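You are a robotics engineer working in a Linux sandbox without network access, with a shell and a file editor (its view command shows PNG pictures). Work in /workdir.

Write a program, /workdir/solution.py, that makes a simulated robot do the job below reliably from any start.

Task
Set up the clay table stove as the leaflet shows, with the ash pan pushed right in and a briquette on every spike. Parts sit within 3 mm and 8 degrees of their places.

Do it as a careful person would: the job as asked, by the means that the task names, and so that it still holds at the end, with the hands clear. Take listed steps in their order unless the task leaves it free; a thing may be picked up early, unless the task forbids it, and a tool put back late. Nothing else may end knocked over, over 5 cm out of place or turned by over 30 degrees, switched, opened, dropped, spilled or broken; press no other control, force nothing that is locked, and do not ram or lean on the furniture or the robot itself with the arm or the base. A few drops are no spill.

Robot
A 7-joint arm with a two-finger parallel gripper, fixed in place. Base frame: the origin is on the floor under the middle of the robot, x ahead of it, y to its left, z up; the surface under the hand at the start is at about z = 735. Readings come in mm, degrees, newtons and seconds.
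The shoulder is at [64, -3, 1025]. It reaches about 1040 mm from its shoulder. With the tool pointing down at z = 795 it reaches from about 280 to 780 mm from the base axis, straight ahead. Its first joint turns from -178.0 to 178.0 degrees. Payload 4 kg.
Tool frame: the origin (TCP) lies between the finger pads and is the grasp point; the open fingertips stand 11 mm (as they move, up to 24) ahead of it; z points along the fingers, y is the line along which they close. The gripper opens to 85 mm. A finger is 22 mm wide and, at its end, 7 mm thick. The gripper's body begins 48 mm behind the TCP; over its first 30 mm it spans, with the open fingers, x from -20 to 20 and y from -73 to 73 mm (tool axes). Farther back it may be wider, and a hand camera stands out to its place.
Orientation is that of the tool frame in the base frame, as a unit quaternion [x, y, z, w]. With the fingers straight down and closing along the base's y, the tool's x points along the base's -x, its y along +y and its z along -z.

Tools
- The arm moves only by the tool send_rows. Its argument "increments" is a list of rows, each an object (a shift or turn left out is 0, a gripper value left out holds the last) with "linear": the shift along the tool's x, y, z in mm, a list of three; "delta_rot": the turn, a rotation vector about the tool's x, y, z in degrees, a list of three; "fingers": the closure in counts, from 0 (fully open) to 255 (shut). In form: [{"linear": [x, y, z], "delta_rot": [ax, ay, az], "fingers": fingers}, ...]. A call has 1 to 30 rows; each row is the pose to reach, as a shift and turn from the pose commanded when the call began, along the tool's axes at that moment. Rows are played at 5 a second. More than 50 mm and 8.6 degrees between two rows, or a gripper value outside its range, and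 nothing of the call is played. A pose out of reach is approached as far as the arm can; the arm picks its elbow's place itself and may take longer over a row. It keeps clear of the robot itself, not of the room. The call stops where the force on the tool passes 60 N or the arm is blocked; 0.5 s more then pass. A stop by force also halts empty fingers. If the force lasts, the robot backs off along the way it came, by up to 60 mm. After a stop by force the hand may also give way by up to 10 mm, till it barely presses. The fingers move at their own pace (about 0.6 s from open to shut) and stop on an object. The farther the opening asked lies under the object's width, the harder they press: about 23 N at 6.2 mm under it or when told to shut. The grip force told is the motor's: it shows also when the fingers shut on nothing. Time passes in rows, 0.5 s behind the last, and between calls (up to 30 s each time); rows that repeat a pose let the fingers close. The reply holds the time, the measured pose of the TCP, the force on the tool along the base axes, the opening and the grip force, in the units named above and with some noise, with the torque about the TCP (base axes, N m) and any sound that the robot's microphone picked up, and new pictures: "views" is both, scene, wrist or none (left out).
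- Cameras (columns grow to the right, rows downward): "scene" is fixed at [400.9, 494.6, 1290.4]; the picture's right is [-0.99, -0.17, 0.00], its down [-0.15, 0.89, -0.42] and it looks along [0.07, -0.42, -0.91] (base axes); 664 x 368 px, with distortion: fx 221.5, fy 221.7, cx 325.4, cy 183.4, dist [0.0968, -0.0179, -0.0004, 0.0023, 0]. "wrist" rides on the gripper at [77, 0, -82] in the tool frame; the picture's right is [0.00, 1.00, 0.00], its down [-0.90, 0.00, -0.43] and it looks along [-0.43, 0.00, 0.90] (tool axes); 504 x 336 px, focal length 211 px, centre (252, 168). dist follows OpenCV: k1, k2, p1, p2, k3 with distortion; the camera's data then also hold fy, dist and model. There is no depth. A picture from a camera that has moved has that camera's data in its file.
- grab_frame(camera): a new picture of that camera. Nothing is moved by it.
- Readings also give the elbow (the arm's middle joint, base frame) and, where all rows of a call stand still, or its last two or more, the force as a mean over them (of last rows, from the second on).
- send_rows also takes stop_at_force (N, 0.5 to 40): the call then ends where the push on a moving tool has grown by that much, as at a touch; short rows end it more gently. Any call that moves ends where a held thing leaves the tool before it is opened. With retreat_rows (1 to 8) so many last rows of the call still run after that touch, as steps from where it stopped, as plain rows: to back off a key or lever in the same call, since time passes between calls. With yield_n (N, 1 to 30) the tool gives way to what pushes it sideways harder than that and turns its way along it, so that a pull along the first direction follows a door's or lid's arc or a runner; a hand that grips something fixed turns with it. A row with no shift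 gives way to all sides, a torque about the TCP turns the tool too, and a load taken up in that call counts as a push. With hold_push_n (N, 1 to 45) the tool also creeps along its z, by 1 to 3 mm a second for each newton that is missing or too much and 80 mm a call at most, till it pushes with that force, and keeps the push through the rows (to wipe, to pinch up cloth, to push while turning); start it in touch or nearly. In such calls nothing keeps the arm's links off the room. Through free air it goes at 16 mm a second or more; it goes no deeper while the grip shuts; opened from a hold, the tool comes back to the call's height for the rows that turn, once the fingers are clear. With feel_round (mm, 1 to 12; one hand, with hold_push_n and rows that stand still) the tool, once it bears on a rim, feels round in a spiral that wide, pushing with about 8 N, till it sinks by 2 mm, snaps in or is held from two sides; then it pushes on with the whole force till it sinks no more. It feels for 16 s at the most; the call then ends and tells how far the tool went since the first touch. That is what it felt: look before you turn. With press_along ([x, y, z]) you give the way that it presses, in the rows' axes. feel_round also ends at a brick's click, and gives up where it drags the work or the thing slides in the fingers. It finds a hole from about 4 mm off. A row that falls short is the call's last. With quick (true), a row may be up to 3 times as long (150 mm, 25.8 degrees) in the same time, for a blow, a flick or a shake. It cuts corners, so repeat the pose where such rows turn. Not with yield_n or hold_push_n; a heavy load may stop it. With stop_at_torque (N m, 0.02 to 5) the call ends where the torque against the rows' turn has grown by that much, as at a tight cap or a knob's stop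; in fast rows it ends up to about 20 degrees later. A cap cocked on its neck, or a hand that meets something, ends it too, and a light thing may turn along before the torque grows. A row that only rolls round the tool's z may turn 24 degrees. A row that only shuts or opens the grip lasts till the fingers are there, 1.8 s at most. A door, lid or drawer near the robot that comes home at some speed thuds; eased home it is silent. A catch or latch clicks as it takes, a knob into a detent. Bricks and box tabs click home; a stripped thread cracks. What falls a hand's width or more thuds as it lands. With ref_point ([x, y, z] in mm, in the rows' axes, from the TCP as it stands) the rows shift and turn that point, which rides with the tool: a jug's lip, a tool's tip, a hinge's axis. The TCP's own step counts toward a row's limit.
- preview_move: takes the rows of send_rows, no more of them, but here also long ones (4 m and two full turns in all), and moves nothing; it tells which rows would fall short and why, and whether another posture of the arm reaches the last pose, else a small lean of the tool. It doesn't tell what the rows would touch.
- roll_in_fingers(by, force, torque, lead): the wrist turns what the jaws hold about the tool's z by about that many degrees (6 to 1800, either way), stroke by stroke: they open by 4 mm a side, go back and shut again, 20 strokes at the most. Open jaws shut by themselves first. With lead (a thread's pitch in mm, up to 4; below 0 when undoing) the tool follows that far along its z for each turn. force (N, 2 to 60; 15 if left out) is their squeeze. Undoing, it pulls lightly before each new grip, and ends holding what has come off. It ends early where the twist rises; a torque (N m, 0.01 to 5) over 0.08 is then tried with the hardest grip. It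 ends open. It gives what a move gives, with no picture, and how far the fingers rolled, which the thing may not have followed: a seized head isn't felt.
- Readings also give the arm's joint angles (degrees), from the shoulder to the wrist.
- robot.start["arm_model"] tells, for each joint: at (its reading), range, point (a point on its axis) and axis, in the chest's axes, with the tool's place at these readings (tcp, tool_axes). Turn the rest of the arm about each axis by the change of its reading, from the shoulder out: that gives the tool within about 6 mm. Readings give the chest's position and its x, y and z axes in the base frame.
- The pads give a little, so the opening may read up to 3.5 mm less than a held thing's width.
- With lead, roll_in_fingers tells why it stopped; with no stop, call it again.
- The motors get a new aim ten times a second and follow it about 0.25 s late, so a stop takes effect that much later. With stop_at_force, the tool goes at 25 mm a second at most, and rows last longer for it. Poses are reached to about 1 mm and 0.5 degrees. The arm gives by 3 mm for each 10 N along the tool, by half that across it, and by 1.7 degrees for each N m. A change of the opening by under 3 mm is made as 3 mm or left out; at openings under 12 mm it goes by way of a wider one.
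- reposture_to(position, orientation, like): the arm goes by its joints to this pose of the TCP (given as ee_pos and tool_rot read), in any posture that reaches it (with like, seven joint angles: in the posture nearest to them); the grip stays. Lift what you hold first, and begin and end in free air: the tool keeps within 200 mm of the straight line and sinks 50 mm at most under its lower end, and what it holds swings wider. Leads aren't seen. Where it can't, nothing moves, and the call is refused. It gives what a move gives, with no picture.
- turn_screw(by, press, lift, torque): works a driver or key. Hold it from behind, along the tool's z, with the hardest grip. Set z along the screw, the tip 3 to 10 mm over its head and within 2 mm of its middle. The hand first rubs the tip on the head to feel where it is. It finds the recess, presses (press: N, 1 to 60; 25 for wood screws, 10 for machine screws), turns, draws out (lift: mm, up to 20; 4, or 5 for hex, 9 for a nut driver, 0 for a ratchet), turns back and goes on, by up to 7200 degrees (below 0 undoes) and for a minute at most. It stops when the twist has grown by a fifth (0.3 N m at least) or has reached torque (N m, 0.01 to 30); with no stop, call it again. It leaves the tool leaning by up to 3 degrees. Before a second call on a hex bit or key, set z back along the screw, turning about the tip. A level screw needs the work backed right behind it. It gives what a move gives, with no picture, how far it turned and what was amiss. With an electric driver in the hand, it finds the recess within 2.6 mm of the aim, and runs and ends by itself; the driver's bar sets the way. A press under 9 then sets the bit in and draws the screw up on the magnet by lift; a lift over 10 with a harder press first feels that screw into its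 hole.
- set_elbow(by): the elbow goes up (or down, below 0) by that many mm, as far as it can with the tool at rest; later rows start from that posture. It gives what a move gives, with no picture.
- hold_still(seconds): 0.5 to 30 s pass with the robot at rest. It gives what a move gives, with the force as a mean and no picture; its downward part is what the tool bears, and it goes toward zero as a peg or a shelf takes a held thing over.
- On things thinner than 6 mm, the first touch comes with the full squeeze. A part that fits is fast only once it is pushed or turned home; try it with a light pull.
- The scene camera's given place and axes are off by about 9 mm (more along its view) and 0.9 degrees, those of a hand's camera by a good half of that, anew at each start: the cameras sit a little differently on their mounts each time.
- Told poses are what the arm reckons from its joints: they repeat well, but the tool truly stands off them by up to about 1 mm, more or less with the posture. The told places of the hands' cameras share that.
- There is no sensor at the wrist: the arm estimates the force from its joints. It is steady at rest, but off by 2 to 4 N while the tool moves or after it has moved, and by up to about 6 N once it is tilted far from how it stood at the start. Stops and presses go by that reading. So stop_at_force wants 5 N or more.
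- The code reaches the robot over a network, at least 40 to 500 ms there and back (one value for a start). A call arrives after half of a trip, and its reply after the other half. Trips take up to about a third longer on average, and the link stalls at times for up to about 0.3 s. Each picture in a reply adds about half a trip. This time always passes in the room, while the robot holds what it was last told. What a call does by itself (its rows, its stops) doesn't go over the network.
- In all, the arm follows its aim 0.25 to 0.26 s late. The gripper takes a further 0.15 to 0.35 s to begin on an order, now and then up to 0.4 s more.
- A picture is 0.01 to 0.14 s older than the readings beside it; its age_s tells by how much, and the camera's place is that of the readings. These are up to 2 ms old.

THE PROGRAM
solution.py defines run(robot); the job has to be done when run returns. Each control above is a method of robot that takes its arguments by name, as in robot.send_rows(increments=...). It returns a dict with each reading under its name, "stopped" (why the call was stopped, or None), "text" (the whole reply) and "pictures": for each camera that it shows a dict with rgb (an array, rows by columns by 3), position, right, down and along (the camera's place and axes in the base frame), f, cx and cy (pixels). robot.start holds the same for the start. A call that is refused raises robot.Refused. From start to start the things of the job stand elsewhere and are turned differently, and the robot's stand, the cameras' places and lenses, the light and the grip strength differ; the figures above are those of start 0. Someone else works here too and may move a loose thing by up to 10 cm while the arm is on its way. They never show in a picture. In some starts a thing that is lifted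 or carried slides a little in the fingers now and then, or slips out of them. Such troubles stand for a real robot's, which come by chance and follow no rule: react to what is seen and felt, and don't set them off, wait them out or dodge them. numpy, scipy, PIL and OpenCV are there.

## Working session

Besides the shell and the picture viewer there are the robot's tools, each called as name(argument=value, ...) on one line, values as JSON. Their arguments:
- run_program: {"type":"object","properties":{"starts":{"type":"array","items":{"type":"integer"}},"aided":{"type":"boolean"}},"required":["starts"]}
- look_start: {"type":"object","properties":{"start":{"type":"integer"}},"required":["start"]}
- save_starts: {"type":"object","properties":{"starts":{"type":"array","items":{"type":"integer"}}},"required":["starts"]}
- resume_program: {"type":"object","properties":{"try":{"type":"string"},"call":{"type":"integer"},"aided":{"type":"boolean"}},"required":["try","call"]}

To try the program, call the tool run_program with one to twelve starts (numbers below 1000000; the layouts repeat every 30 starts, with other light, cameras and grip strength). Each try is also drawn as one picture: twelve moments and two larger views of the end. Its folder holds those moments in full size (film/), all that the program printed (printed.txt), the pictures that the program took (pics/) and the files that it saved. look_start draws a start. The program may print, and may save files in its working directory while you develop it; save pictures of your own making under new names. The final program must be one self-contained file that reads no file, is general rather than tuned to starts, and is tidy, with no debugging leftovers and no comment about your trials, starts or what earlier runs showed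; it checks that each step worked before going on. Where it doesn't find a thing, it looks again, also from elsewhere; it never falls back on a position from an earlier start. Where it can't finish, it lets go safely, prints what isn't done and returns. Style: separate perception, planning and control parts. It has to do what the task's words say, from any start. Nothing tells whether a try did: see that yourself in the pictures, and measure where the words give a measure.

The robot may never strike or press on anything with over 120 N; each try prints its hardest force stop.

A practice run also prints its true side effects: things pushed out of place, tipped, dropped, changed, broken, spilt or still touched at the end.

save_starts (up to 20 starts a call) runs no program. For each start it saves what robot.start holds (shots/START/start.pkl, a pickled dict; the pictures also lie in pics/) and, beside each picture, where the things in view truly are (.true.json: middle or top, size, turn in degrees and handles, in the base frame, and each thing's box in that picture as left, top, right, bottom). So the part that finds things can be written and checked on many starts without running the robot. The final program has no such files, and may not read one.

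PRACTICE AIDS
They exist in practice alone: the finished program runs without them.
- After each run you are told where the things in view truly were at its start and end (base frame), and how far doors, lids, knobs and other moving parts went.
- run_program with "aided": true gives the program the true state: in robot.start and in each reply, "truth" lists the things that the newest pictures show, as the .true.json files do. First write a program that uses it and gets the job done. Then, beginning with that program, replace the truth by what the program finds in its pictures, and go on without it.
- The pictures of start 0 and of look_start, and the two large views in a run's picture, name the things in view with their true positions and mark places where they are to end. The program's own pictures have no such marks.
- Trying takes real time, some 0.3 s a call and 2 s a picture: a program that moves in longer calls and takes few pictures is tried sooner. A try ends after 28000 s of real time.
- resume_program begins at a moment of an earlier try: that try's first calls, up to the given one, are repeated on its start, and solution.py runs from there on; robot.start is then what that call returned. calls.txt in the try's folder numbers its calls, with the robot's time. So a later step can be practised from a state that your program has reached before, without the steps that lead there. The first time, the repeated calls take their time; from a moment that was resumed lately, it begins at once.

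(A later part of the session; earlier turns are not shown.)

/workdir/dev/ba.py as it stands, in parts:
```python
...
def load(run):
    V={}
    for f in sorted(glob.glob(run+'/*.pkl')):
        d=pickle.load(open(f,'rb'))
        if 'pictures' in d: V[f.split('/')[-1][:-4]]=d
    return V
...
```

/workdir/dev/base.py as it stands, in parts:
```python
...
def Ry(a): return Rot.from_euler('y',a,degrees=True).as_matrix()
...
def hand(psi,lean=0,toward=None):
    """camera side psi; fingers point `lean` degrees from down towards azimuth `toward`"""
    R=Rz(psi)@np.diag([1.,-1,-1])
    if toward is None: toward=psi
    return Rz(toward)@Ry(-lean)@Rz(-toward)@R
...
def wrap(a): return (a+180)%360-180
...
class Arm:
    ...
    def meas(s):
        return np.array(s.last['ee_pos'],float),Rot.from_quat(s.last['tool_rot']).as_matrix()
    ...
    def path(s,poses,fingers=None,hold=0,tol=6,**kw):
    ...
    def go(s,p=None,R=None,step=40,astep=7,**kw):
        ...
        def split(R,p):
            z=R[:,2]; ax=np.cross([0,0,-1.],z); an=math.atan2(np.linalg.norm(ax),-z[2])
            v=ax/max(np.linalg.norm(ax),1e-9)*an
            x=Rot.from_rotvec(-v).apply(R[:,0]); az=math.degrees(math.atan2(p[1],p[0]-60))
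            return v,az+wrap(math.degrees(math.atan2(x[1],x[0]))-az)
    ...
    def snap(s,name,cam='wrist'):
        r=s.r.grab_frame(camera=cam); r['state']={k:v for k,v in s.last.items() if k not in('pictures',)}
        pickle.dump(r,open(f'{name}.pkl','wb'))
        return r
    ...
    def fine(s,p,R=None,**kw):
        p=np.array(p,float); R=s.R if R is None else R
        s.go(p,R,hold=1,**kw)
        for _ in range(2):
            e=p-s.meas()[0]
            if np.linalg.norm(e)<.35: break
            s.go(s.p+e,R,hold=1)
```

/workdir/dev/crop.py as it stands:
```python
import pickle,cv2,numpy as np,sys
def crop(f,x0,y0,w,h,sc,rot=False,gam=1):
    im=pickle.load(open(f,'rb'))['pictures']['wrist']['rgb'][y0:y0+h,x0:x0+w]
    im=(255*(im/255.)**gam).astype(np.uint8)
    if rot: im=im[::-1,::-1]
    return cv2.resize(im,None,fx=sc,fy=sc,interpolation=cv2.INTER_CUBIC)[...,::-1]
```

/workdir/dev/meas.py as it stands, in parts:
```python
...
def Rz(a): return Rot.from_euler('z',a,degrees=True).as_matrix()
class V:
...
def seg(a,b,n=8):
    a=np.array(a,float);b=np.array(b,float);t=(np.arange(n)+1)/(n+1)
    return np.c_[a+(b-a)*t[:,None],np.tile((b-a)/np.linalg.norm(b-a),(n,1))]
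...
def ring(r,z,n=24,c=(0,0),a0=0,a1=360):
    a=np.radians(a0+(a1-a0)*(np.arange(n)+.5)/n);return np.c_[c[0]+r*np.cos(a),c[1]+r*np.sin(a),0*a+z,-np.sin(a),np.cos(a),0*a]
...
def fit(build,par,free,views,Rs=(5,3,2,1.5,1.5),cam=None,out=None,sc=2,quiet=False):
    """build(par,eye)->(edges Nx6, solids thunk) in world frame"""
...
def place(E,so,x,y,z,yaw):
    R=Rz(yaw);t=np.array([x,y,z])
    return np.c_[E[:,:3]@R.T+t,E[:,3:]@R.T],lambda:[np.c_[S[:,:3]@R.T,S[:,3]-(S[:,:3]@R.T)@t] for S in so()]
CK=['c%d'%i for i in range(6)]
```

View /workdir/pics/v.png

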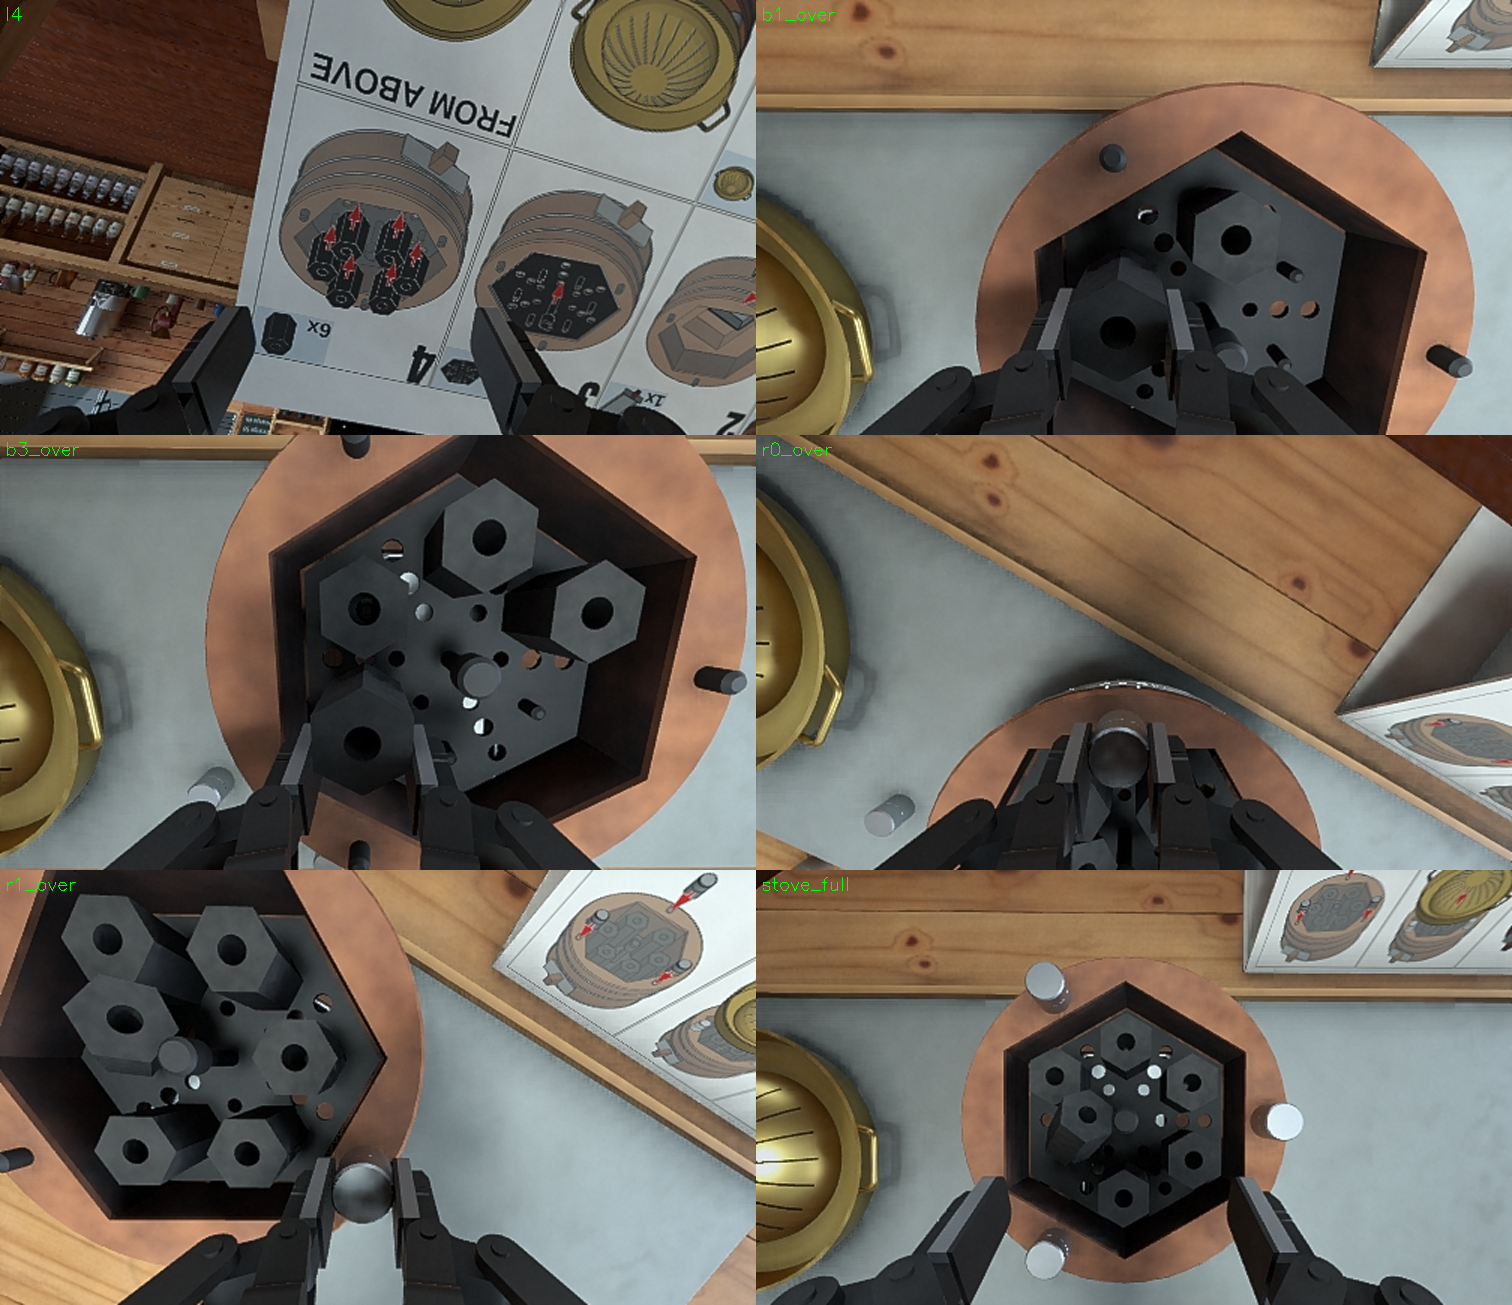

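```bash
cd /workdir; python3 - <<'EOF'
import sys;sys.path.insert(0,'dev')
from crop import *
for n in 'b1_lift b1_done b2_over b2_done b3_over'.split():
    print(n,[(t['centre'],t['yaw']) for t in pickle.load(open(f'runs/009_start0/{n}.pkl','rb'))['truth'] if 'briq' in t['name']])
im=crop('runs/009_start0/l4.pkl',180,110,140,110,5,True,.6)
M=cv2.getRotationMatrix2D((350,275),15,1);cv2.imwrite('pics/v.png',cv2.warpAffine(im,M,(700,550)))
EOF
tail -2 runs/009_start0/calls.txt
cat > dev/e6.py <<'EOF'
def run(robot):
    a=Arm(robot)
    def cnt(w): return int(round(np.interp(w,[0,8.3,17.9,32,45.1,57.9,72,85],[255,230,200,160,120,80,40,0])))
    def grip(c): a.go(fingers=c,hold=3)
    def tr(n,name,near=None):
        r=a.snap(name); T=[t for t in r['truth'] if n in t['name']]
        print('   TRUTH',name,[(t['centre'],t['yaw'],t['tilt']) for t in T[:1]],a.last['opening'],a.last['contact_force'],a.last['wrist_torque']); 
    a.verbose=False
    S=np.array([672,294,0.]); P=np.array([635,660,0.])
    th=215; u=np.array([np.cos(np.radians(th)),np.sin(np.radians(th)),0])
    R=hand(th-90,15,th-180)
    tip=P+u*117+[0,0,752.5]; p=tip-24*R[:,2]
    a.go([p[0],p[1],953],R,fingers=cnt(30)); a.go(p-60*R[:,2],hold=2); tr('grill','p_pre'); a.fine(p); tr('grill','p_at')
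    grip(255); tr('grill','p_grip')
    for dz in (5,10,20,40,80,150):
        a.go(p+[0,0,dz],step=10,hold=3); tr('grill',f'p_lift{dz}')
    a.snap('p_scene','scene')
    a.last=robot.hold_still(seconds=5); tr('grill','p_wait')
EOF
cat dev/base.py dev/e6.py > solution.py
```

```text
b1_lift [([506.0, -113.0, 771.0], 32.0), ([595.0, -96.0, 771.0], -79.0), ([665.0, -96.0, 771.0], -68.0), ([735.0, -96.0, 771.0], -57.0), ([726.0, 294.0, 822.0], -30.0), ([588.0, -31.0, 890.0], -35.0)]
b1_done [([506.0, -113.0, 771.0], 32.0), ([595.0, -96.0, 771.0], -79.0), ([665.0, -96.0, 771.0], -68.0), ([735.0, -96.0, 771.0], -57.0), ([726.0, 294.0, 822.0], -30.0), ([700.0, 341.0, 822.0], -30.0)]
b2_over [([698.0, 248.0, 848.0], 30.0), ([595.0, -96.0, 771.0], -79.0), ([665.0, -96.0, 771.0], -68.0), ([735.0, -96.0, 771.0], -57.0), ([726.0, 294.0, 822.0], -30.0), ([700.0, 341.0, 822.0], -30.0)]
b2_done [([698.0, 248.0, 822.0], 30.0), ([595.0, -96.0, 771.0], -79.0), ([665.0, -96.0, 771.0], -68.0), ([735.0, -96.0, 771.0], -57.0), ([726.0, 294.0, 822.0], -30.0), ([700.0, 341.0, 822.0], -30.0)]
b3_over [([698.0, 248.0, 822.0], 30.0), ([655.0, 341.0, 850.0], -90.0), ([665.0, -96.0, 771.0], -68.0), ([735.0, -96.0, 771.0], -57.0), ([726.0, 294.0, 822.0], -30.0), ([700.0, 341.0, 822.0], -30.0)]
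219 282.0 s send_rows
220 282.0 s grab_frame
```

View /workdir/pics/v.png

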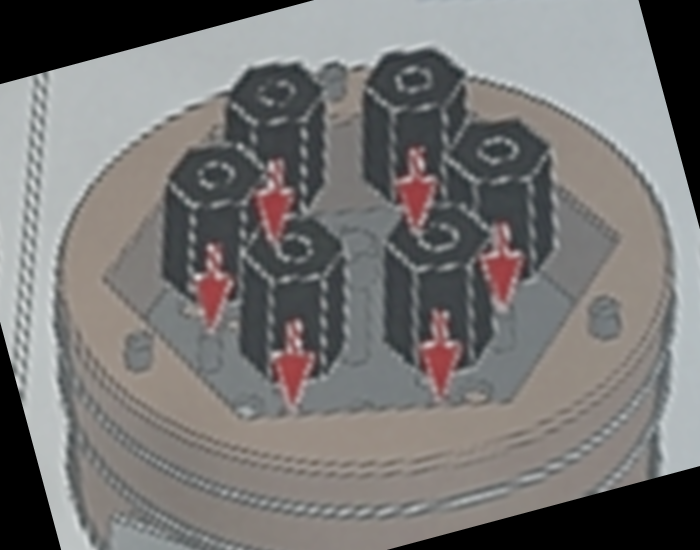

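resume_program(try="runs/009_start0", call=219, aided=true)

```text
start 0: the program ran to its end; ended at 311 s after 24 calls; force stops 0; side effects: mk pan is still touched; picture: runs/010_start0/film.png
truly, at the start (base frame, mm): ash pan middle [540.0, 111.0, 760.0], turned 0.0 degrees; spiked grate middle [702.0, 59.0, 776.0], turned -60.0 degrees; short charcoal briquette middle [506.0, -113.0, 771.0], turned 32.0 degrees; short charcoal briquette middle [595.0, -96.0, 771.0], turned -79.0 degrees; short charcoal briquette middle [665.0, -96.0, 771.0], turned -68.0 degrees; short charcoal briquette middle [735.0, -96.0, 771.0], turned -57.0 degrees; short charcoal briquette middle [520.0, -26.0, 771.0], turned -46.0 degrees; short charcoal briquette middle [588.0, -31.0, 771.0], turned -35.0 degrees; pan rest middle [566.0, 461.0, 758.0], turned 67.0 degrees; pan rest middle [460.0, 510.0, 748.0], turned 141.0 degrees; pan rest middle [508.0, 372.0, 758.0], turned -90.0 degrees; domed grill pan middle [635.0, 660.0, 775.0], turned -90.0 degrees
truly, at the end (base frame, mm): domed grill pan middle [626.0, 654.0, 863.0], turned -85.0 degrees; clay table stove middle [672.0, 294.0, 801.0], turned -90.0 degrees; stove kit board middle [640.0, 294.0, 748.0], turned -90.0 degrees
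   TRUTH p_pre [([635.0, 660.0, 775.0], -90.0, 0)] 29.1 [-0.6, 0.1, 1.3] [0.15, -0.01, -0.02]
   TRUTH p_at [([635.0, 660.0, 775.0], -90.0, 0)] 29.1 [-1.6, -0.9, 1.4] [0.05, -0.11, -0.11]
   TRUTH p_grip [([635.0, 660.0, 775.0], -89.0, 0)] 3.5 [1.3, -0.3, 1.8] [0.26, -0.1, -0.21]
   TRUTH p_lift5 [([633.0, 659.0, 777.0], -89.0, 1)] 3.5 [-1.3, -1.7, -1.1] [-0.01, 0.11, -0.18]
   TRUTH p_lift10 [([633.0, 660.0, 780.0], -89.0, 2)] 3.8 [0.0, -1.7, -2.7] [0.13, 0.31, 0.0]
   TRUTH p_lift20 [([634.0, 659.0, 785.0], -89.0, 5)] 4.8 [0.4, -1.3, -2.6] [-0.03, 0.67, -0.15]
   TRUTH p_lift40 [([633.0, 659.0, 795.0], -89.0, 10)] 6.7 [0.1, 0.6, -3.3] [-0.37, 0.65, -0.08]
   TRUTH p_lift80 [([631.0, 658.0, 813.0], -87.0, 20)] 9.9 [-1.4, -1.6, -2.5] [-0.06, 0.31, 0.03]
   TRUTH p_lift150 [([626.0, 654.0, 863.0], -85.0, 30)] 13.1 [-1.4, -2.6, -3.9] [0.16, 0.14, 0.02]
   TRUTH p_wait [([626.0, 654.0, 863.0], -85.0, 30)] 13.1 [-1.3, -2.6, -3.9] [0.17, 0.15, 0.01]
```

```bash
cd /workdir; cat > dev/e6.py <<'EOF'
def run(robot):
    a=Arm(robot)
    def cnt(w): return int(round(np.interp(w,[0,8.3,17.9,32,45.1,57.9,72,85],[255,230,200,160,120,80,40,0])))
    def grip(c): a.go(fingers=c,hold=3)
    def tr(n,name,near=None):
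        r=a.snap(name); T=[t for t in r['truth'] if n in t['name']]
        print('   TRUTH',name,[(t['centre'],t['yaw'],t['tilt']) for t in T[:1]],a.last['ee_pos'],a.last['opening'],a.last['contact_force'],a.last['wrist_torque']); 
    a.verbose=False
    S=np.array([672,294,0.]); P=np.array([635,660,0.])
    th=270; u=np.array([np.cos(np.radians(th)),np.sin(np.radians(th)),0])
    R=hand(th+90,15,th-180)@Ry(8)
    print(R[:,2])
    tip=P+u*117+[0,0,753]; p=tip-24*R[:,2]
    a.go([p[0],p[1],953],R,fingers=cnt(12.5)); a.go(p-60*R[:,2],hold=2); tr('grill','p_pre'); a.fine(p-30*R[:,2]); tr('grill','p_pre2')
    a.go(p,step=4,stop_at_force=6);  tr('grill','p_at')
    grip(255); tr('grill','p_grip')
    p=a.p
    for dz in (5,10,20,40,80,150):
        a.go(p+[0,0,dz],step=10,hold=3); tr('grill',f'p_lift{dz}')
    a.snap('p_scene','scene')
    a.last=robot.hold_still(seconds=5); tr('grill','p_wait')
EOF
cat dev/base.py dev/e6.py > solution.py
```

```text
(no output)
```

resume_program(try="runs/009_start0", call=219, aided=true)

```text
start 0: the program ran to its end; ended at 309 s after 25 calls; force stops 0; side effects: none; picture: runs/011_start0/film.png
truly, at the start (base frame, mm): ash pan middle [540.0, 111.0, 760.0], turned 0.0 degrees; spiked grate middle [702.0, 59.0, 776.0], turned -60.0 degrees; short charcoal briquette middle [506.0, -113.0, 771.0], turned 32.0 degrees; short charcoal briquette middle [595.0, -96.0, 771.0], turned -79.0 degrees; short charcoal briquette middle [665.0, -96.0, 771.0], turned -68.0 degrees; short charcoal briquette middle [735.0, -96.0, 771.0], turned -57.0 degrees; short charcoal briquette middle [520.0, -26.0, 771.0], turned -46.0 degrees; short charcoal briquette middle [588.0, -31.0, 771.0], turned -35.0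 degrees; pan rest middle [566.0, 461.0, 758.0], turned 67.0 degrees; pan rest middle [460.0, 510.0, 748.0], turned 141.0 degrees; pan rest middle [508.0, 372.0, 758.0], turned -90.0 degrees; domed grill pan middle [635.0, 660.0, 775.0], turned -90.0 degrees
truly, at the end (base frame, mm): ash pan middle [634.0, 294.0, 772.0], turned -90.0 degrees; spiked grate middle [672.0, 294.0, 822.0], turned -90.0 degrees; short charcoal briquette middle [698.0, 248.0, 822.0], turned 30.0 degrees; short charcoal briquette middle [665.0, 329.0, 832.0], turned -102.0 degrees; short charcoal briquette middle [645.0, 247.0, 822.0], turned -90.0 degrees; short charcoal briquette middle [619.0, 295.0, 822.0], turned -31.0 degrees; short charcoal briquette middle [726.0, 294.0, 822.0], turned -30.0 degrees; short charcoal briquette middle [702.0, 342.0, 822.0], turned -32.0 degrees; pan rest middle [672.0, 195.0, 858.0], turned 67.0 degrees; pan rest middle [586.0, 343.0, 858.0], turned 141.0 degrees; pan rest middle [758.0, 343.0, 858.0], turned -90.0 degrees; domed grill pan middle [635.0, 660.0, 775.0], turned -90.0 degrees; clay table stove middle [672.0, 294.0, 801.0], turned -90.0 degrees; stove kit board middle [640.0, 294.0, 748.0], turned -90.0 degrees
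[ 0.14  0.26 -0.96]
   TRUTH p_pre [([635.0, 660.0, 775.0], -90.0, 0)] [623.2, 521.1, 833.2] 12.5 [-0.7, 0.0, 1.0] [0.07, 0.03, -0.14]
   TRUTH p_pre2 [([635.0, 660.0, 775.0], -90.0, 0)] [627.5, 529.5, 804.6] 12.2 [-0.4, 0.3, 1.6] [0.38, 0.09, -0.04]
   TRUTH p_at [([635.0, 660.0, 775.0], -90.0, 0)] [627.9, 529.9, 804.0] 12.2 [-0.8, 0.2, 1.6] [0.34, 0.04, 0.02]
   TRUTH p_grip [([635.0, 660.0, 775.0], -90.0, 0)] [627.8, 529.1, 802.9] 0.0 [-0.5, -1.1, 0.7] [0.21, 0.04, -0.01]
   TRUTH p_lift5 [([635.0, 660.0, 775.0], -90.0, 0)] [627.5, 528.9, 808.6] 0.0 [-0.7, -0.9, 1.1] [0.18, 0.04, -0.09]
   TRUTH p_lift10 [([635.0, 660.0, 775.0], -90.0, 0)] [628.1, 529.7, 813.1] 0.0 [-0.5, -0.1, -0.1] [0.1, 0.07, -0.07]
   TRUTH p_lift20 [([635.0, 660.0, 775.0], -90.0, 0)] [627.9, 529.8, 823.7] 0.0 [0.5, -1.3, 0.7] [0.31, 0.21, 0.0]
   TRUTH p_lift40 [([635.0, 660.0, 775.0], -90.0, 0)] [627.9, 529.0, 843.2] 0.0 [0.1, -0.5, 0.6] [0.15, 0.28, -0.14]
   TRUTH p_lift80 [([635.0, 660.0, 775.0], -90.0, 0)] [628.1, 529.1, 883.1] 0.0 [-0.1, -0.3, 0.8] [0.13, 0.18, -0.02]
   TRUTH p_lift150 [([635.0, 660.0, 775.0], -90.0, 0)] [627.2, 529.0, 953.4] 0.0 [-0.4, -1.5, 1.0] [0.26, -0.04, -0.01]
   TRUTH p_wait [([635.0, 660.0, 775.0], -90.0, 0)] [627.3, 529.1, 953.4] 0.0 [-0.5, -1.5, 1.0] [0.24, -0.05, -0.03]
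```

```bash
cd /workdir; python3 - <<'EOF'
import sys;sys.path.insert(0,'dev')
from crop import *
r='runs/011_start0/'
a=[crop(r+'p_pre.pkl',170,110,160,150,3.1,False,.7),crop(r+'p_at.pkl',170,130,160,150,3.1,False,.7),crop('runs/007_start0/fing230.pkl',170,150,160,150,3.1,False,.5)]
cv2.imwrite('pics/v.png',np.hstack(a))
EOF
cd dev; cat > m5.py <<'EOF'
from meas import *
cal=dict(zip(CK,[4.34,.97,-4.63,.04,.52,-.16]))
def tube(a,b,r,eye,n=8):
    a=np.array(a,float);b=np.array(b,float);w=np.cross(b-a,eye-a);w*=r/np.linalg.norm(w)
    return np.vstack([seg(a+w,b+w,n),seg(a-w,b-w,n)])
def b(p,eye):
    eye=(eye-[p['x'],p['y'],0])@Rz(p['yaw'])
    E=[ring(p['Ro'],p['zo'],90),ring(p['Ri'],p['zo'],90)]
    for s in (1,-1):
        E+=[tube([s*p['hx'],-18,p['hz']],[s*p['hx'],18,p['hz']],p['r'],eye)]
        for t in(1,-1): E+=[tube([s*127,t*p['hy'],p['hz0']],[s*138,t*p['hy2'],p['hz1']],p['r'],eye,3)]
    return place(np.vstack(E),list,p['x'],p['y'],0,p['yaw'])
par=dict(x=635,y=660,yaw=-90,Ro=125,zo=774.6,Ri=121.3,hx=142,hy=28,hy2=25,hz=777,hz0=773,hz1=776,r=3,**cal)
vs=[V('/workdir/runs/006_start0/'+n+'.pkl',True) for n in 'pan_a pan_b pan_c'.split()]+[V('/workdir/runs/011_start0/p_pre.pkl',True),V('/workdir/runs/010_start0/p_pre.pkl',True),V('/workdir/runs/009_start0/b1_over.pkl',True),V('/workdir/runs/009_start0/b3_over.pkl',True)]
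for v in vs[3:]: v.mask[185:,200:290]=0
par=fit(b,par,[k for k in par if k not in CK],vs,(3,2,1.5,1.5,1.5))
EOF
python3 m5.py
```

```text
x=634.99 y=660.35 yaw=-89.77 Ro=124.94 zo=774.73 Ri=121.33 hx=141.53 hy=27.36(±0.2) hy2=24.94(±0.2) hz=777.16 hz0=774.39(±0.3) hz1=777.62(±0.3) r=2.63 | n 1033 med 0.181
```

View /workdir/pics/v.png

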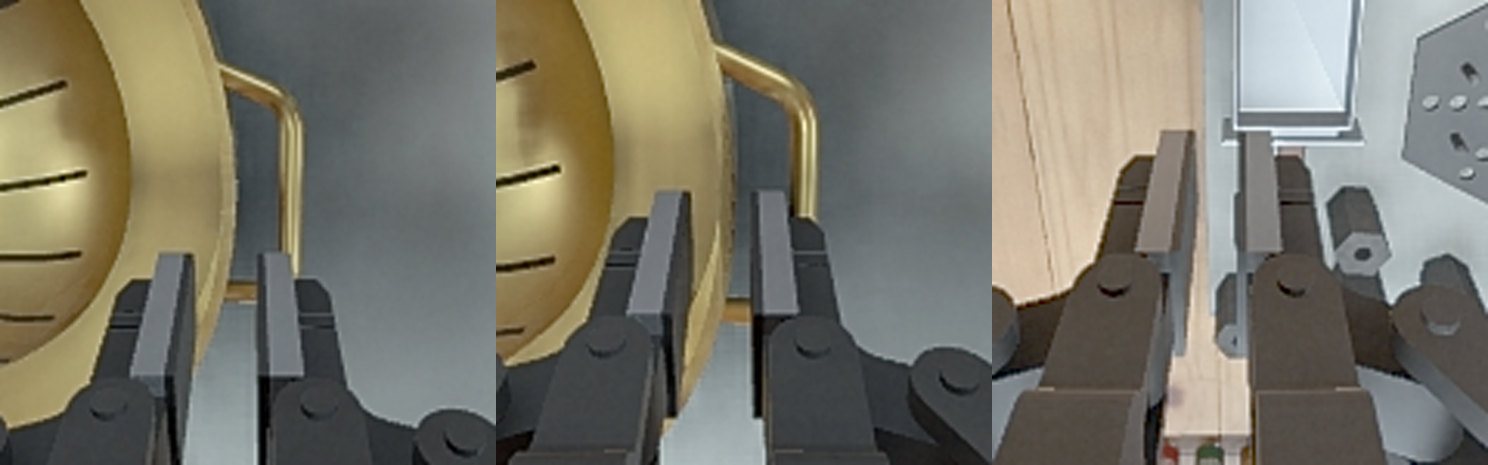

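```bash
cd /workdir/dev; cat > m6.py <<'EOF'
from meas import *
c=np.array([4.34,.97,-4.63,.04,.52,-.16])
Rc=np.array([[0,1,0],[-.9026,0,-.4305],[-.4305,0,.9026]]).T
o=np.array([77,0,-82])+Rc@c[:3];R=Rc@Rot.from_rotvec(c[3:],degrees=True).as_matrix()
def bk(u,v,x):
    d=R@np.r_[(np.array([u,v])-[251.5,167.5])/210.9,1];return o+d*(x-o[0])/d[0]
f=lambda u,v:(170+(u-992+.5)/3.1-.5,150+(v+.5)/3.1-.5)
for nm,(u,v),x in [('pad tip out',(1164,131),11),('pad tip in',(1194,131),11),('pad base out',(1141,250),11),('pad base in',(1176,250),11),('R tip in',(1240,131),11),('R tip out',(1271,131),11),('back tip',(1133,157),7),('back2',(1121,172),7),('back3',(1113,200),7),('back4',(1098,260),7),('Rback',(1302,157),7),('Rback2',(1312,175),7)]:
    print(nm,bk(*f(u,v),x))
ims=[]
for n in (0,80,160,255):
    im=pickle.load(open(f'/workdir/runs/007_start0/fing{n}.pkl','rb'))['pictures']['wrist']['rgb'][170:]
    ims.append(cv2.resize((255*(im/255.)**.55).astype(np.uint8),None,fx=1.5,fy=1.5,interpolation=cv2.INTER_CUBIC)[...,::-1])
s=pickle.load(open(f'/workdir/runs/008_start0/push_scene.pkl','rb'))['pictures']['scene']['rgb']
s=cv2.resize(s[60:260,210:514],(756,498),interpolation=cv2.INTER_CUBIC)[...,::-1]
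s2=pickle.load(open(f'/workdir/runs/007_start0/hand_scene.pkl','rb'))['pictures']['scene']['rgb']
s2=cv2.resize(s2[0:200,150:454],(756,498),interpolation=cv2.INTER_CUBIC)[...,::-1]
cv2.imwrite('/workdir/pics/v.png',np.vstack([np.hstack(ims[:2]),np.hstack(ims[2:]),np.hstack([s,s2])]))
EOF
python3 m6.py
```

```text
pad tip out [ 11.   -10.15  20.5 ]
pad tip in [11.   -4.4  20.52]
pad base out [ 11.   -10.07 -12.17]
pad base in [ 11.    -4.94 -12.17]
R tip in [11.    4.43 20.55]
R tip out [11.   10.38 20.57]
back tip [  7.   -15.93  17.6 ]
back2 [  7.   -17.41  12.77]
back3 [  7.   -17.44   4.6 ]
back4 [  7.   -17.17  -9.91]
Rback [ 7.   16.28 17.68]
Rback2 [ 7.   17.62 11.91]
```

View /workdir/pics/v.png

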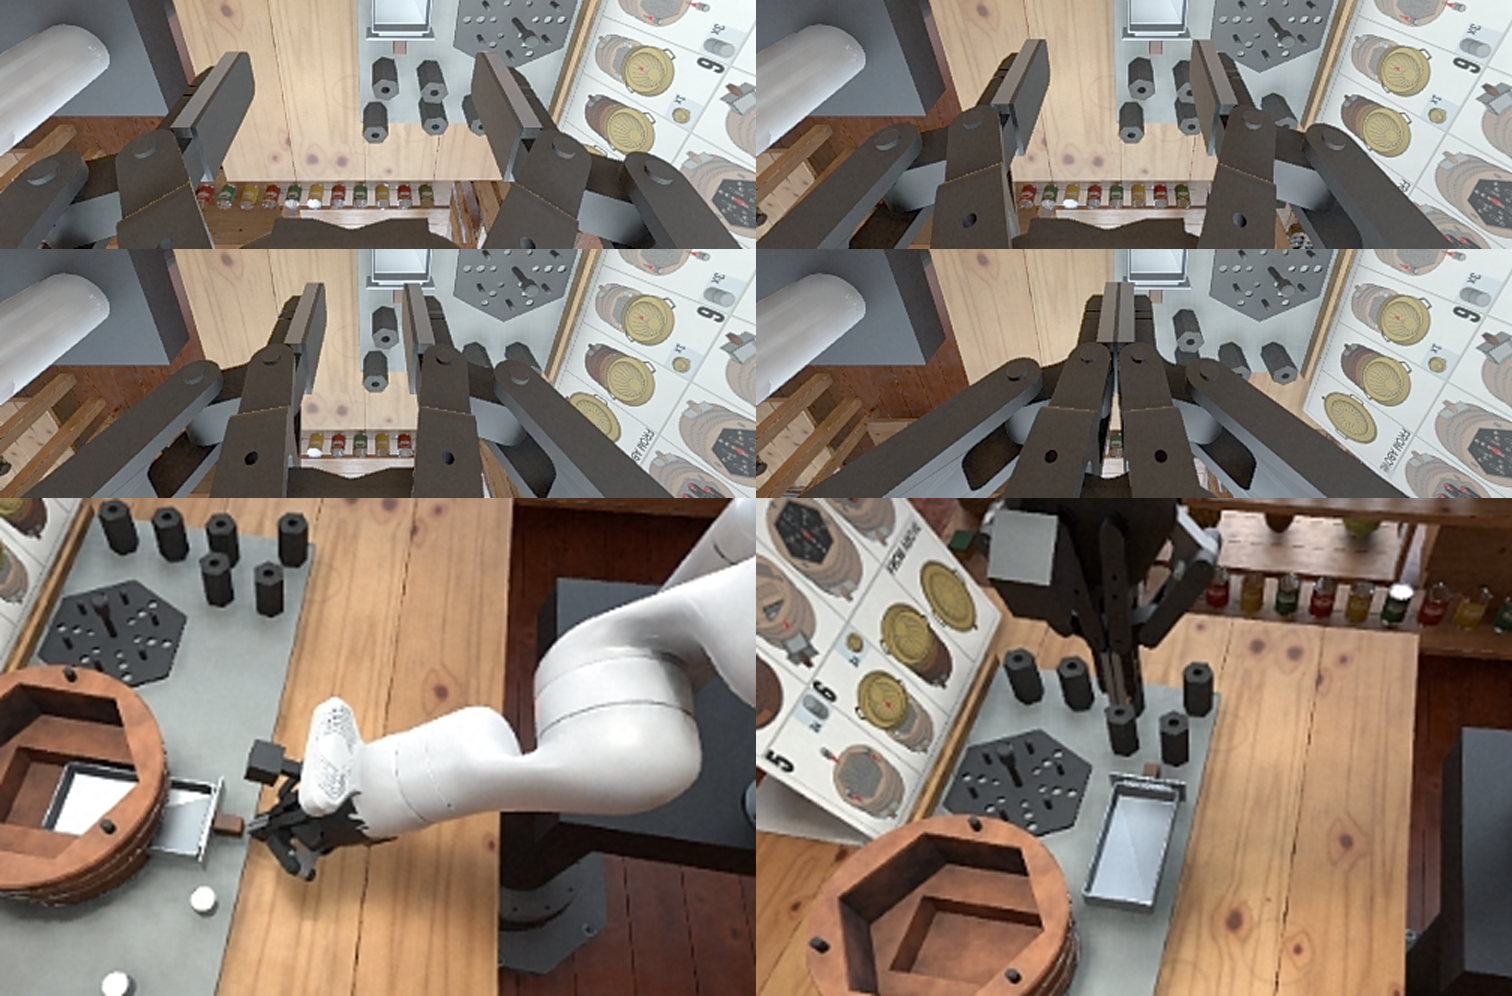

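```bash
cd /workdir; python3 - <<'EOF'
s=open('dev/e6.py').read()
s=s.replace("tip=P+u*117+[0,0,753]","tip=P+u*115.3+[0,0,753]").replace("@Ry(8)","")
s=s.replace("a.fine(p-30*R[:,2]); tr('grill','p_pre2')","a.fine(p-33*R[:,2]); tr('grill','p_pre2')")
s=s.replace("    a.go(p,step=4,stop_at_force=6);  tr('grill','p_at')","""    for d in (24,18,14,11,8,5,2,0):
        a.go(p-d*R[:,2],hold=2); print(d,a.meas()[0]-a.p,a.last['contact_force'],a.last['opening'])
        if a.last['contact_force'][2]>7: break
    tr('grill','p_at')""")
open('dev/e6.py','w').write(s)
EOF
cat dev/base.py dev/e6.py > solution.py
```

```text
(no output)
```

resume_program(try="runs/009_start0", call=219, aided=true)

```text
start 0: the program ran to its end; ended at 308 s after 26 calls; force stops 0; side effects: none; picture: runs/012_start0/film.png
truly, at the start (base frame, mm): ash pan middle [540.0, 111.0, 760.0], turned 0.0 degrees; spiked grate middle [702.0, 59.0, 776.0], turned -60.0 degrees; short charcoal briquette middle [506.0, -113.0, 771.0], turned 32.0 degrees; short charcoal briquette middle [595.0, -96.0, 771.0], turned -79.0 degrees; short charcoal briquette middle [665.0, -96.0, 771.0], turned -68.0 degrees; short charcoal briquette middle [735.0, -96.0, 771.0], turned -57.0 degrees; short charcoal briquette middle [520.0, -26.0, 771.0], turned -46.0 degrees; short charcoal briquette middle [588.0, -31.0, 771.0], turned -35.0 degrees; pan rest middle [566.0, 461.0, 758.0], turned 67.0 degrees; pan rest middle [460.0, 510.0, 748.0], turned 141.0 degrees; pan rest middle [508.0, 372.0, 758.0], turned -90.0 degrees; domed grill pan middle [635.0, 660.0, 775.0], turned -90.0 degrees
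truly, at the end (base frame, mm): ash pan middle [634.0, 294.0, 772.0], turned -90.0 degrees; spiked grate middle [672.0, 294.0, 822.0], turned -90.0 degrees; short charcoal briquette middle [698.0, 248.0, 822.0], turned 30.0 degrees; short charcoal briquette middle [665.0, 329.0, 832.0], turned -102.0 degrees; short charcoal briquette middle [645.0, 247.0, 822.0], turned -90.0 degrees; short charcoal briquette middle [619.0, 295.0, 822.0], turned -31.0 degrees; short charcoal briquette middle [726.0, 294.0, 822.0], turned -30.0 degrees; short charcoal briquette middle [702.0, 342.0, 822.0], turned -32.0 degrees; pan rest middle [586.0, 343.0, 858.0], turned 141.0 degrees; pan rest middle [758.0, 343.0, 858.0], turned -90.0 degrees; domed grill pan middle [635.0, 660.0, 775.0], turned -90.0 degrees; clay table stove middle [672.0, 294.0, 801.0], turned -90.0 degrees; stove kit board middle [640.0, 294.0, 748.0], turned -90.0 degrees
.4, 13.6]
mean force: [-4.0, -4.77, 13.54]
wrist_torque: [-0.11, 0.11, -0.2]
opening: 12.8
finger_force: 1.0
joint angles: [45.8, 76.8, 41.4, 19.5, -48.5, 77.8, -32.2]
elbow: [351.1, 289.1, 1117.1]
joints allow a turn about the tool's z of: [140.0, -210.0]
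chest position: [-0.3, -0.3, 1024.9]
chest axes: [[1.0, 0.0, 0.0003], [0.0, 1.0, 0.0003], [-0.0003, -0.0003, 1.0]]
18 [0. 0. 0.] [-3.6, -4.4, 13.6] 12.8
   TRUTH p_at [([635.0, 660.0, 775.0], -90.0, 0)] [635.5, 532.7, 803.5] 12.8 [-3.6, -4.4, 13.6] [-0.11, 0.11, -0.2]
   TRUTH p_grip [([635.0, 660.0, 775.0], -90.0, 0)] [636.4, 532.8, 799.5] 0.0 [-2.4, -6.2, 10.4] [0.48, -0.01, -0.15]
t: 294.3
ee_pos: [636.4, 533.0, 799.6]
tool_rot: [0.993, -0.002, 0.04, -0.111]
contact_force: [-0.4, -3.6, 4.5]
mean force: [-0.32, -3.59, 4.58]
wrist_torque: [0.5, -0.11, -0.2]
opening: 0.0
finger_force: 18.4
joint angles: [45.9, 76.9, 41.3, 19.9, -48.4, 77.2, -32.0]
elbow: [351.1, 290.0, 1115.8]
joints allow a turn about the tool's z of: [140.0, -210.0]
chest position: [-0.0, -0.1, 1024.9]
chest axes: [[1.0, 0.0, 0.0001], [0.0, 1.0, 0.0001], [-0.0001, -0.0001, 1.0]]
   TRUTH p_lift5 [([635.0, 660.0, 775.0], -90.0, 0)] [636.4, 533.0, 799.6] 0.0 [-0.4, -3.6, 4.5] [0.5, -0.11, -0.2]
   TRUTH p_lift10 [([635.0, 660.0, 775.0], -90.0, 0)] [634.1, 533.3, 810.4] 0.0 [0.8, -1.1, 0.4] [0.38, 0.1, -0.1]
   TRUTH p_lift20 [([635.0, 660.0, 775.0], -90.0, 0)] [634.8, 533.0, 822.2] 0.0 [0.1, -0.4, 0.7] [0.3, 0.19, -0.2]
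   TRUTH p_lift40 [([635.0, 660.0, 775.0], -90.0, 0)] [635.7, 532.9, 843.6] 0.0 [0.1, -1.4, 1.2] [0.24, 0.17, -0.05]
   TRUTH p_lift80 [([635.0, 660.0, 775.0], -90.0, 0)] [633.4, 532.2, 882.7] 0.0 [-1.0, -1.4, 1.3] [0.31, -0.13, -0.08]
t: 302.6
ee_pos: [633.6, 532.1, 882.7]
tool_rot: [0.993, -0.002, 0.041, -0.112]
contact_force: [-1.0, -1.5, 1.3]
wrist_torque: [0.31, -0.15, -0.1]
opening: 0.0
finger_force: 18.3
joint angles: [41.1, 76.2, 48.0, 2.0, -54.5, 90.6, -40.5]
elbow: [374.0, 264.0, 1119.9]
out of reach, approached as far as the arm can: row 1 (row 1: joint 4 at its end (1 is at the shoulder); short by 10.0 mm and 0.0 degrees)
joints allow a turn about the tool's z of: [130.0, -210.0]
chest position: [-0.0, 0.0, 1024.9]
chest axes: [[1.0, 0.0, 0.0], [0.0, 1.0, 0.0], [0.0, 0.0, 1.0]]
   TRUTH p_lift150 [([635.0, 660.0, 775.0], -90.0, 0)] [633.6, 532.1, 882.7] 0.0 [-1.0, -1.5, 1.3] [0.31, -0.15, -0.1]
   TRUTH p_wait [([635.0, 660.0, 775.0], -90.0, 0)] [633.6, 532.1, 882.7] 0.0 [-1.1, -1.4, 1.4] [0.28, -0.15, -0.09]
```

```bash
cd /workdir; cat > dev/e7.py <<'EOF'
def run(robot):
    a=Arm(robot)
    def cnt(w): return int(round(np.interp(w,[0,8.3,17.9,32,45.1,57.9,72,85],[255,230,200,160,120,80,40,0])))
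    def grip(c): a.go(fingers=c,hold=3)
    def tr(name):
        r=a.snap(name); T=[t for t in r['truth'] if 'grill' in t['name']]
        print('   TRUTH',name,[(t['centre'],t['yaw'],t['tilt']) for t in T[:1]],a.last['ee_pos'],a.last['opening'],a.last['contact_force'],a.last['wrist_torque']); return T[0]
    a.verbose=False
    t=tr('s');P=np.array([*t['centre'][:2],0.])
    # (b) across the handle
    th=t['yaw']; u=np.array([np.cos(np.radians(th)),np.sin(np.radians(th)),0])
    R=hand(th+180,15)
    tip=P+u*(114.5+11)+[0,0,749.5]; p=tip-21*R[:,2]
    a.go([p[0]-30,p[1]-30,953],R,fingers=cnt(75)); a.go(p+[0,0,60]+3*u,hold=2); tr('h_pre'); a.fine(p+3*u); tr('h_at')
    grip(cnt(64)); a.fine(p); tr('h_at2'); grip(255); tr('h_grip')
    for dz in (5,10,20,40,60):
        a.go(p+[0,0,dz],step=10,hold=3); tr(f'h_lift{dz}')
    a.last=robot.hold_still(seconds=5); tr('h_wait')
    a.go(p,step=10,hold=2); grip(cnt(75)); a.go(p+[0,0,80]+3*u); t=tr('h_done');P=np.array([*t['centre'][:2],0.])
    # (a) deep rim grip
    th=215; u=np.array([np.cos(np.radians(th)),np.sin(np.radians(th)),0])
    R=hand(th-90,15,th-180)
    tip=P+u*116+[0,0,748.5]; p=tip-24*R[:,2]
    a.go(p-70*R[:,2],R,fingers=cnt(20),hold=2)
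    for d in (8,4,2,0,-2):
        a.go(p-d*R[:,2],hold=2); print(d,a.meas()[0],a.last['contact_force'],a.last['opening'])
        if a.last['contact_force'][2]>5: break
    grip(255); tr('p_grip'); p=a.p
    for dz in (10,20,40,80,150):
        a.go(p+[0,0,dz],step=10,hold=3); tr(f'p_lift{dz}')
EOF
cat dev/base.py dev/e7.py > solution.py
```

```text
(no output)
```

resume_program(try="runs/009_start0", call=219, aided=true)

```text
start 0: the program ran to its end; ended at 338 s after 48 calls; force stops 0; side effects: mk pan is still touched; picture: runs/013_start0/film.png
truly, at the start (base frame, mm): ash pan middle [540.0, 111.0, 760.0], turned 0.0 degrees; spiked grate middle [702.0, 59.0, 776.0], turned -60.0 degrees; short charcoal briquette middle [506.0, -113.0, 771.0], turned 32.0 degrees; short charcoal briquette middle [595.0, -96.0, 771.0], turned -79.0 degrees; short charcoal briquette middle [665.0, -96.0, 771.0], turned -68.0 degrees; short charcoal briquette middle [735.0, -96.0, 771.0], turned -57.0 degrees; short charcoal briquette middle [520.0, -26.0, 771.0], turned -46.0 degrees; short charcoal briquette middle [588.0, -31.0, 771.0], turned -35.0 degrees; pan rest middle [566.0, 461.0, 758.0], turned 67.0 degrees; pan rest middle [460.0, 510.0, 748.0], turned 141.0 degrees; pan rest middle [508.0, 372.0, 758.0], turned -90.0 degrees; domed grill pan middle [635.0, 660.0, 775.0], turned -90.0 degrees
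truly, at the end (base frame, mm): ash pan middle [634.0, 294.0, 772.0], turned -90.0 degrees; spiked grate middle [672.0, 294.0, 822.0], turned -90.0 degrees; short charcoal briquette middle [698.0, 248.0, 822.0], turned 30.0 degrees; short charcoal briquette middle [665.0, 329.0, 832.0], turned -101.0 degrees; short charcoal briquette middle [645.0, 247.0, 822.0], turned -90.0 degrees; short charcoal briquette middle [619.0, 295.0, 822.0], turned -31.0 degrees; short charcoal briquette middle [726.0, 294.0, 822.0], turned -30.0 degrees; short charcoal briquette middle [702.0, 342.0, 822.0], turned -32.0 degrees; pan rest middle [672.0, 195.0, 858.0], turned 67.0 degrees; pan rest middle [586.0, 343.0, 858.0], turned 141.0 degrees; pan rest middle [758.0, 343.0, 858.0], turned -90.0 degrees; domed grill pan middle [637.0, 690.0, 916.0], turned -89.0 degrees; clay table stove middle [672.0, 294.0, 801.0], turned -90.0 degrees; stove kit board middle [640.0, 294.0, 748.0], turned -90.0 degrees
0], -90.0, 1)] [634.9, 529.2, 779.7] 0.0 [-0.2, -3.1, -0.2] [0.31, 0.2, -0.02]
   TRUTH h_lift20 [([634.0, 683.0, 777.0], -90.0, 2)] [635.4, 528.8, 789.8] 0.0 [-1.3, -1.8, 0.0] [0.24, -0.06, -0.16]
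   TRUTH h_lift40 [([634.0, 685.0, 780.0], -90.0, 5)] [634.8, 528.5, 809.5] 0.0 [-0.9, -3.3, -0.2] [0.33, -0.08, -0.03]
   TRUTH h_lift60 [([635.0, 683.0, 775.0], -90.0, 0)] [634.1, 529.1, 829.6] 0.0 [-0.8, -1.2, 0.1] [0.43, -0.21, -0.03]
   TRUTH h_wait [([635.0, 683.0, 775.0], -90.0, 0)] [634.1, 529.1, 829.7] 0.0 [-0.8, -1.1, 0.1] [0.43, -0.2, -0.03]
t: 312.6
ee_pos: [642.8, 526.1, 790.8]
tool_rot: [0.702, 0.699, 0.103, -0.09]
contact_force: [-0.1, -11.4, 22.5]
mean force: [-0.75, -8.32, 24.59]
wrist_torque: [0.44, 0.13, -0.06]
opening: 0.0
finger_force: 16.9
joint angles: [40.4, 79.2, 28.4, 14.2, -40.5, 78.7, 57.5]
elbow: [378.8, 264.1, 1101.0]
joints allow a turn about the tool's z of: [230.0, -120.0]
chest position: [-0.6, -0.8, 1024.8]
chest axes: [[1.0, 0.0, 0.0005], [0.0, 1.0, 0.0006], [-0.0005, -0.0006, 1.0]]
t: 316.6
ee_pos: [628.1, 529.5, 830.1]
tool_rot: [0.704, 0.699, 0.093, -0.09]
contact_force: [-0.9, -2.3, 0.8]
wrist_torque: [0.55, -0.14, 0.14]
opening: 74.2
finger_force: 0.1
joint angles: [41.1, 76.4, 28.0, 13.1, -39.2, 83.2, 55.0]
elbow: [372.8, 264.9, 1121.1]
joints allow a turn about the tool's z of: [230.0, -120.0]
chest position: [0.1, -0.0, 1024.9]
chest axes: [[1.0, 0.0, 0.0], [0.0, 1.0, 0.0], [0.0, 0.0, 1.0]]
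   TRUTH h_done [([638.0, 692.0, 775.0], -89.0, 0)] [628.1, 529.5, 830.1] 74.2 [-0.9, -2.3, 0.8] [0.55, -0.14, 0.14]
8 [536.3 621.3 778.9] [-0.5, -0.8, 0.4] 20.5
4 [537.3 621.1 775.6] [-0.9, -0.1, 1.5] 20.5
2 [537.1 622.1 773.6] [-0.8, -1.0, 0.6] 20.5
0 [537.9 621.9 772.2] [0.6, -0.2, 3.2] 20.5
-2 [538.1 622.1 772.3] [-0.5, -1.8, 5.8] 20.5
   TRUTH p_grip [([638.0, 692.0, 775.0], -89.0, 0)] [538.8, 622.7, 771.5] 3.8 [0.1, 0.4, 4.4] [0.15, -0.11, 0.04]
   TRUTH p_lift10 [([637.0, 691.0, 779.0], -89.0, 2)] [537.4, 621.8, 778.5] 3.8 [0.2, -0.8, -1.9] [0.11, 0.23, 0.09]
   TRUTH p_lift20 [([638.0, 690.0, 787.0], -89.0, 3)] [538.2, 621.0, 790.2] 4.8 [-0.1, -1.5, -3.9] [0.02, 0.56, -0.06]
   TRUTH p_lift40 [([639.0, 692.0, 808.0], -89.0, 3)] [538.9, 622.7, 810.8] 4.8 [0.4, -0.7, -3.2] [-0.11, 0.39, -0.06]
   TRUTH p_lift80 [([639.0, 691.0, 848.0], -89.0, 3)] [538.3, 622.3, 851.4] 4.8 [-1.4, 0.0, -3.5] [-0.3, 0.3, -0.02]
   TRUTH p_lift150 [([637.0, 690.0, 916.0], -89.0, 4)] [537.0, 620.3, 919.6] 4.8 [-0.3, -0.7, -3.1] [-0.04, 0.65, 0.12]
```

```bash
cd /workdir; head -8 runs/013_start0/printed.txt | cut -c1-200; cat > dev/e8.py <<'EOF'
def run(robot):
    a=Arm(robot); a.verbose=False
    def cnt(w): return int(round(np.interp(w,[0,8.3,17.9,32,45.1,57.9,72,85],[255,230,200,160,120,80,40,0])))
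    def grip(c): a.go(fingers=c,hold=3)
    def tr(name):
        r=a.snap(name); T=[t for t in r['truth'] if 'grill' in t['name']]
        return T[0]
    t=[t for t in robot.start['truth'] if 'grill' in t['name']][0];P=np.array([*t['centre'][:2],0.])
    th=215 if abs(wrap(2*(t['yaw']-215)))>60 else 180; u=np.array([np.cos(np.radians(th)),np.sin(np.radians(th)),0])
    R=hand(th-90,15,th-180)
    tip=P+u*116+[0,0,748.5]; p=tip-24*R[:,2]
    a.go([450,200,1000],hand(120))
    a.go(p-70*R[:,2]+[0,0,100],R,fingers=cnt(20))
    a.go(p-70*R[:,2],R,fingers=cnt(20),hold=2)
    for d in (8,2,0,-2,-4):
        a.go(p-d*R[:,2],hold=2)
        if a.last['contact_force'][2]>5: break
    grip(255); print('grip',a.last['ee_pos'],a.last['opening'],a.last['finger_force'],a.last['contact_force']); p=a.p
    for dz in (20,80,150):
        a.go(p+[0,0,dz],step=10,hold=3); t=tr(f'p_lift{dz}'); print(dz,t['centre'],t['tilt'],a.last['opening'],a.last['finger_force'],a.last['contact_force'])
EOF
cat dev/base.py dev/e8.py > solution.py
```

```text
   TRUTH s [([635.0, 660.0, 775.0], -90.0, 0)] [639.2, 294.6, 953.0] 85.1 [-0.2, -0.6, 0.8] [-0.05, 0.08, 0.01]
   TRUTH h_pre [([635.0, 660.0, 775.0], -90.0, 0)] [634.7, 526.1, 829.8] 75.2 [-0.6, -0.2, 0.9] [0.38, -0.15, -0.04]
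   TRUTH h_at [([635.0, 660.0, 775.0], -90.0, 0)] [634.3, 526.4, 769.7] 75.2 [-0.5, -0.6, 0.2] [0.07, -0.05, -0.06]
   TRUTH h_at2 [([635.0, 661.0, 775.0], -90.0, 0)] [635.0, 529.0, 769.5] 64.3 [-1.9, -1.4, -0.6] [0.09, -0.07, -0.09]
   TRUTH h_grip [([634.0, 681.0, 775.0], -90.0, 0)] [635.6, 529.3, 770.9] 0.0 [-0.2, -1.9, 1.6] [0.19, -0.06, -0.12]
   TRUTH h_lift5 [([634.0, 681.0, 775.0], -90.0, 0)] [635.5, 528.3, 774.4] 0.0 [0.0, -2.3, -0.5] [0.21, 0.03, -0.11]
   TRUTH h_lift10 [([634.0, 682.0, 776.0], -90.0, 1)] [634.9, 529.2, 779.7] 0.0 [-0.2, -3.1, -0.2] [0.31, 0.2, -0.02]
   TRUTH h_lift20 [([634.0, 683.0, 777.0], -90.0, 2)] [635.4, 528.8, 789.8] 0.0 [-1.3, -1.8, 0.0] [0.24, -0.06, -0.16]
```

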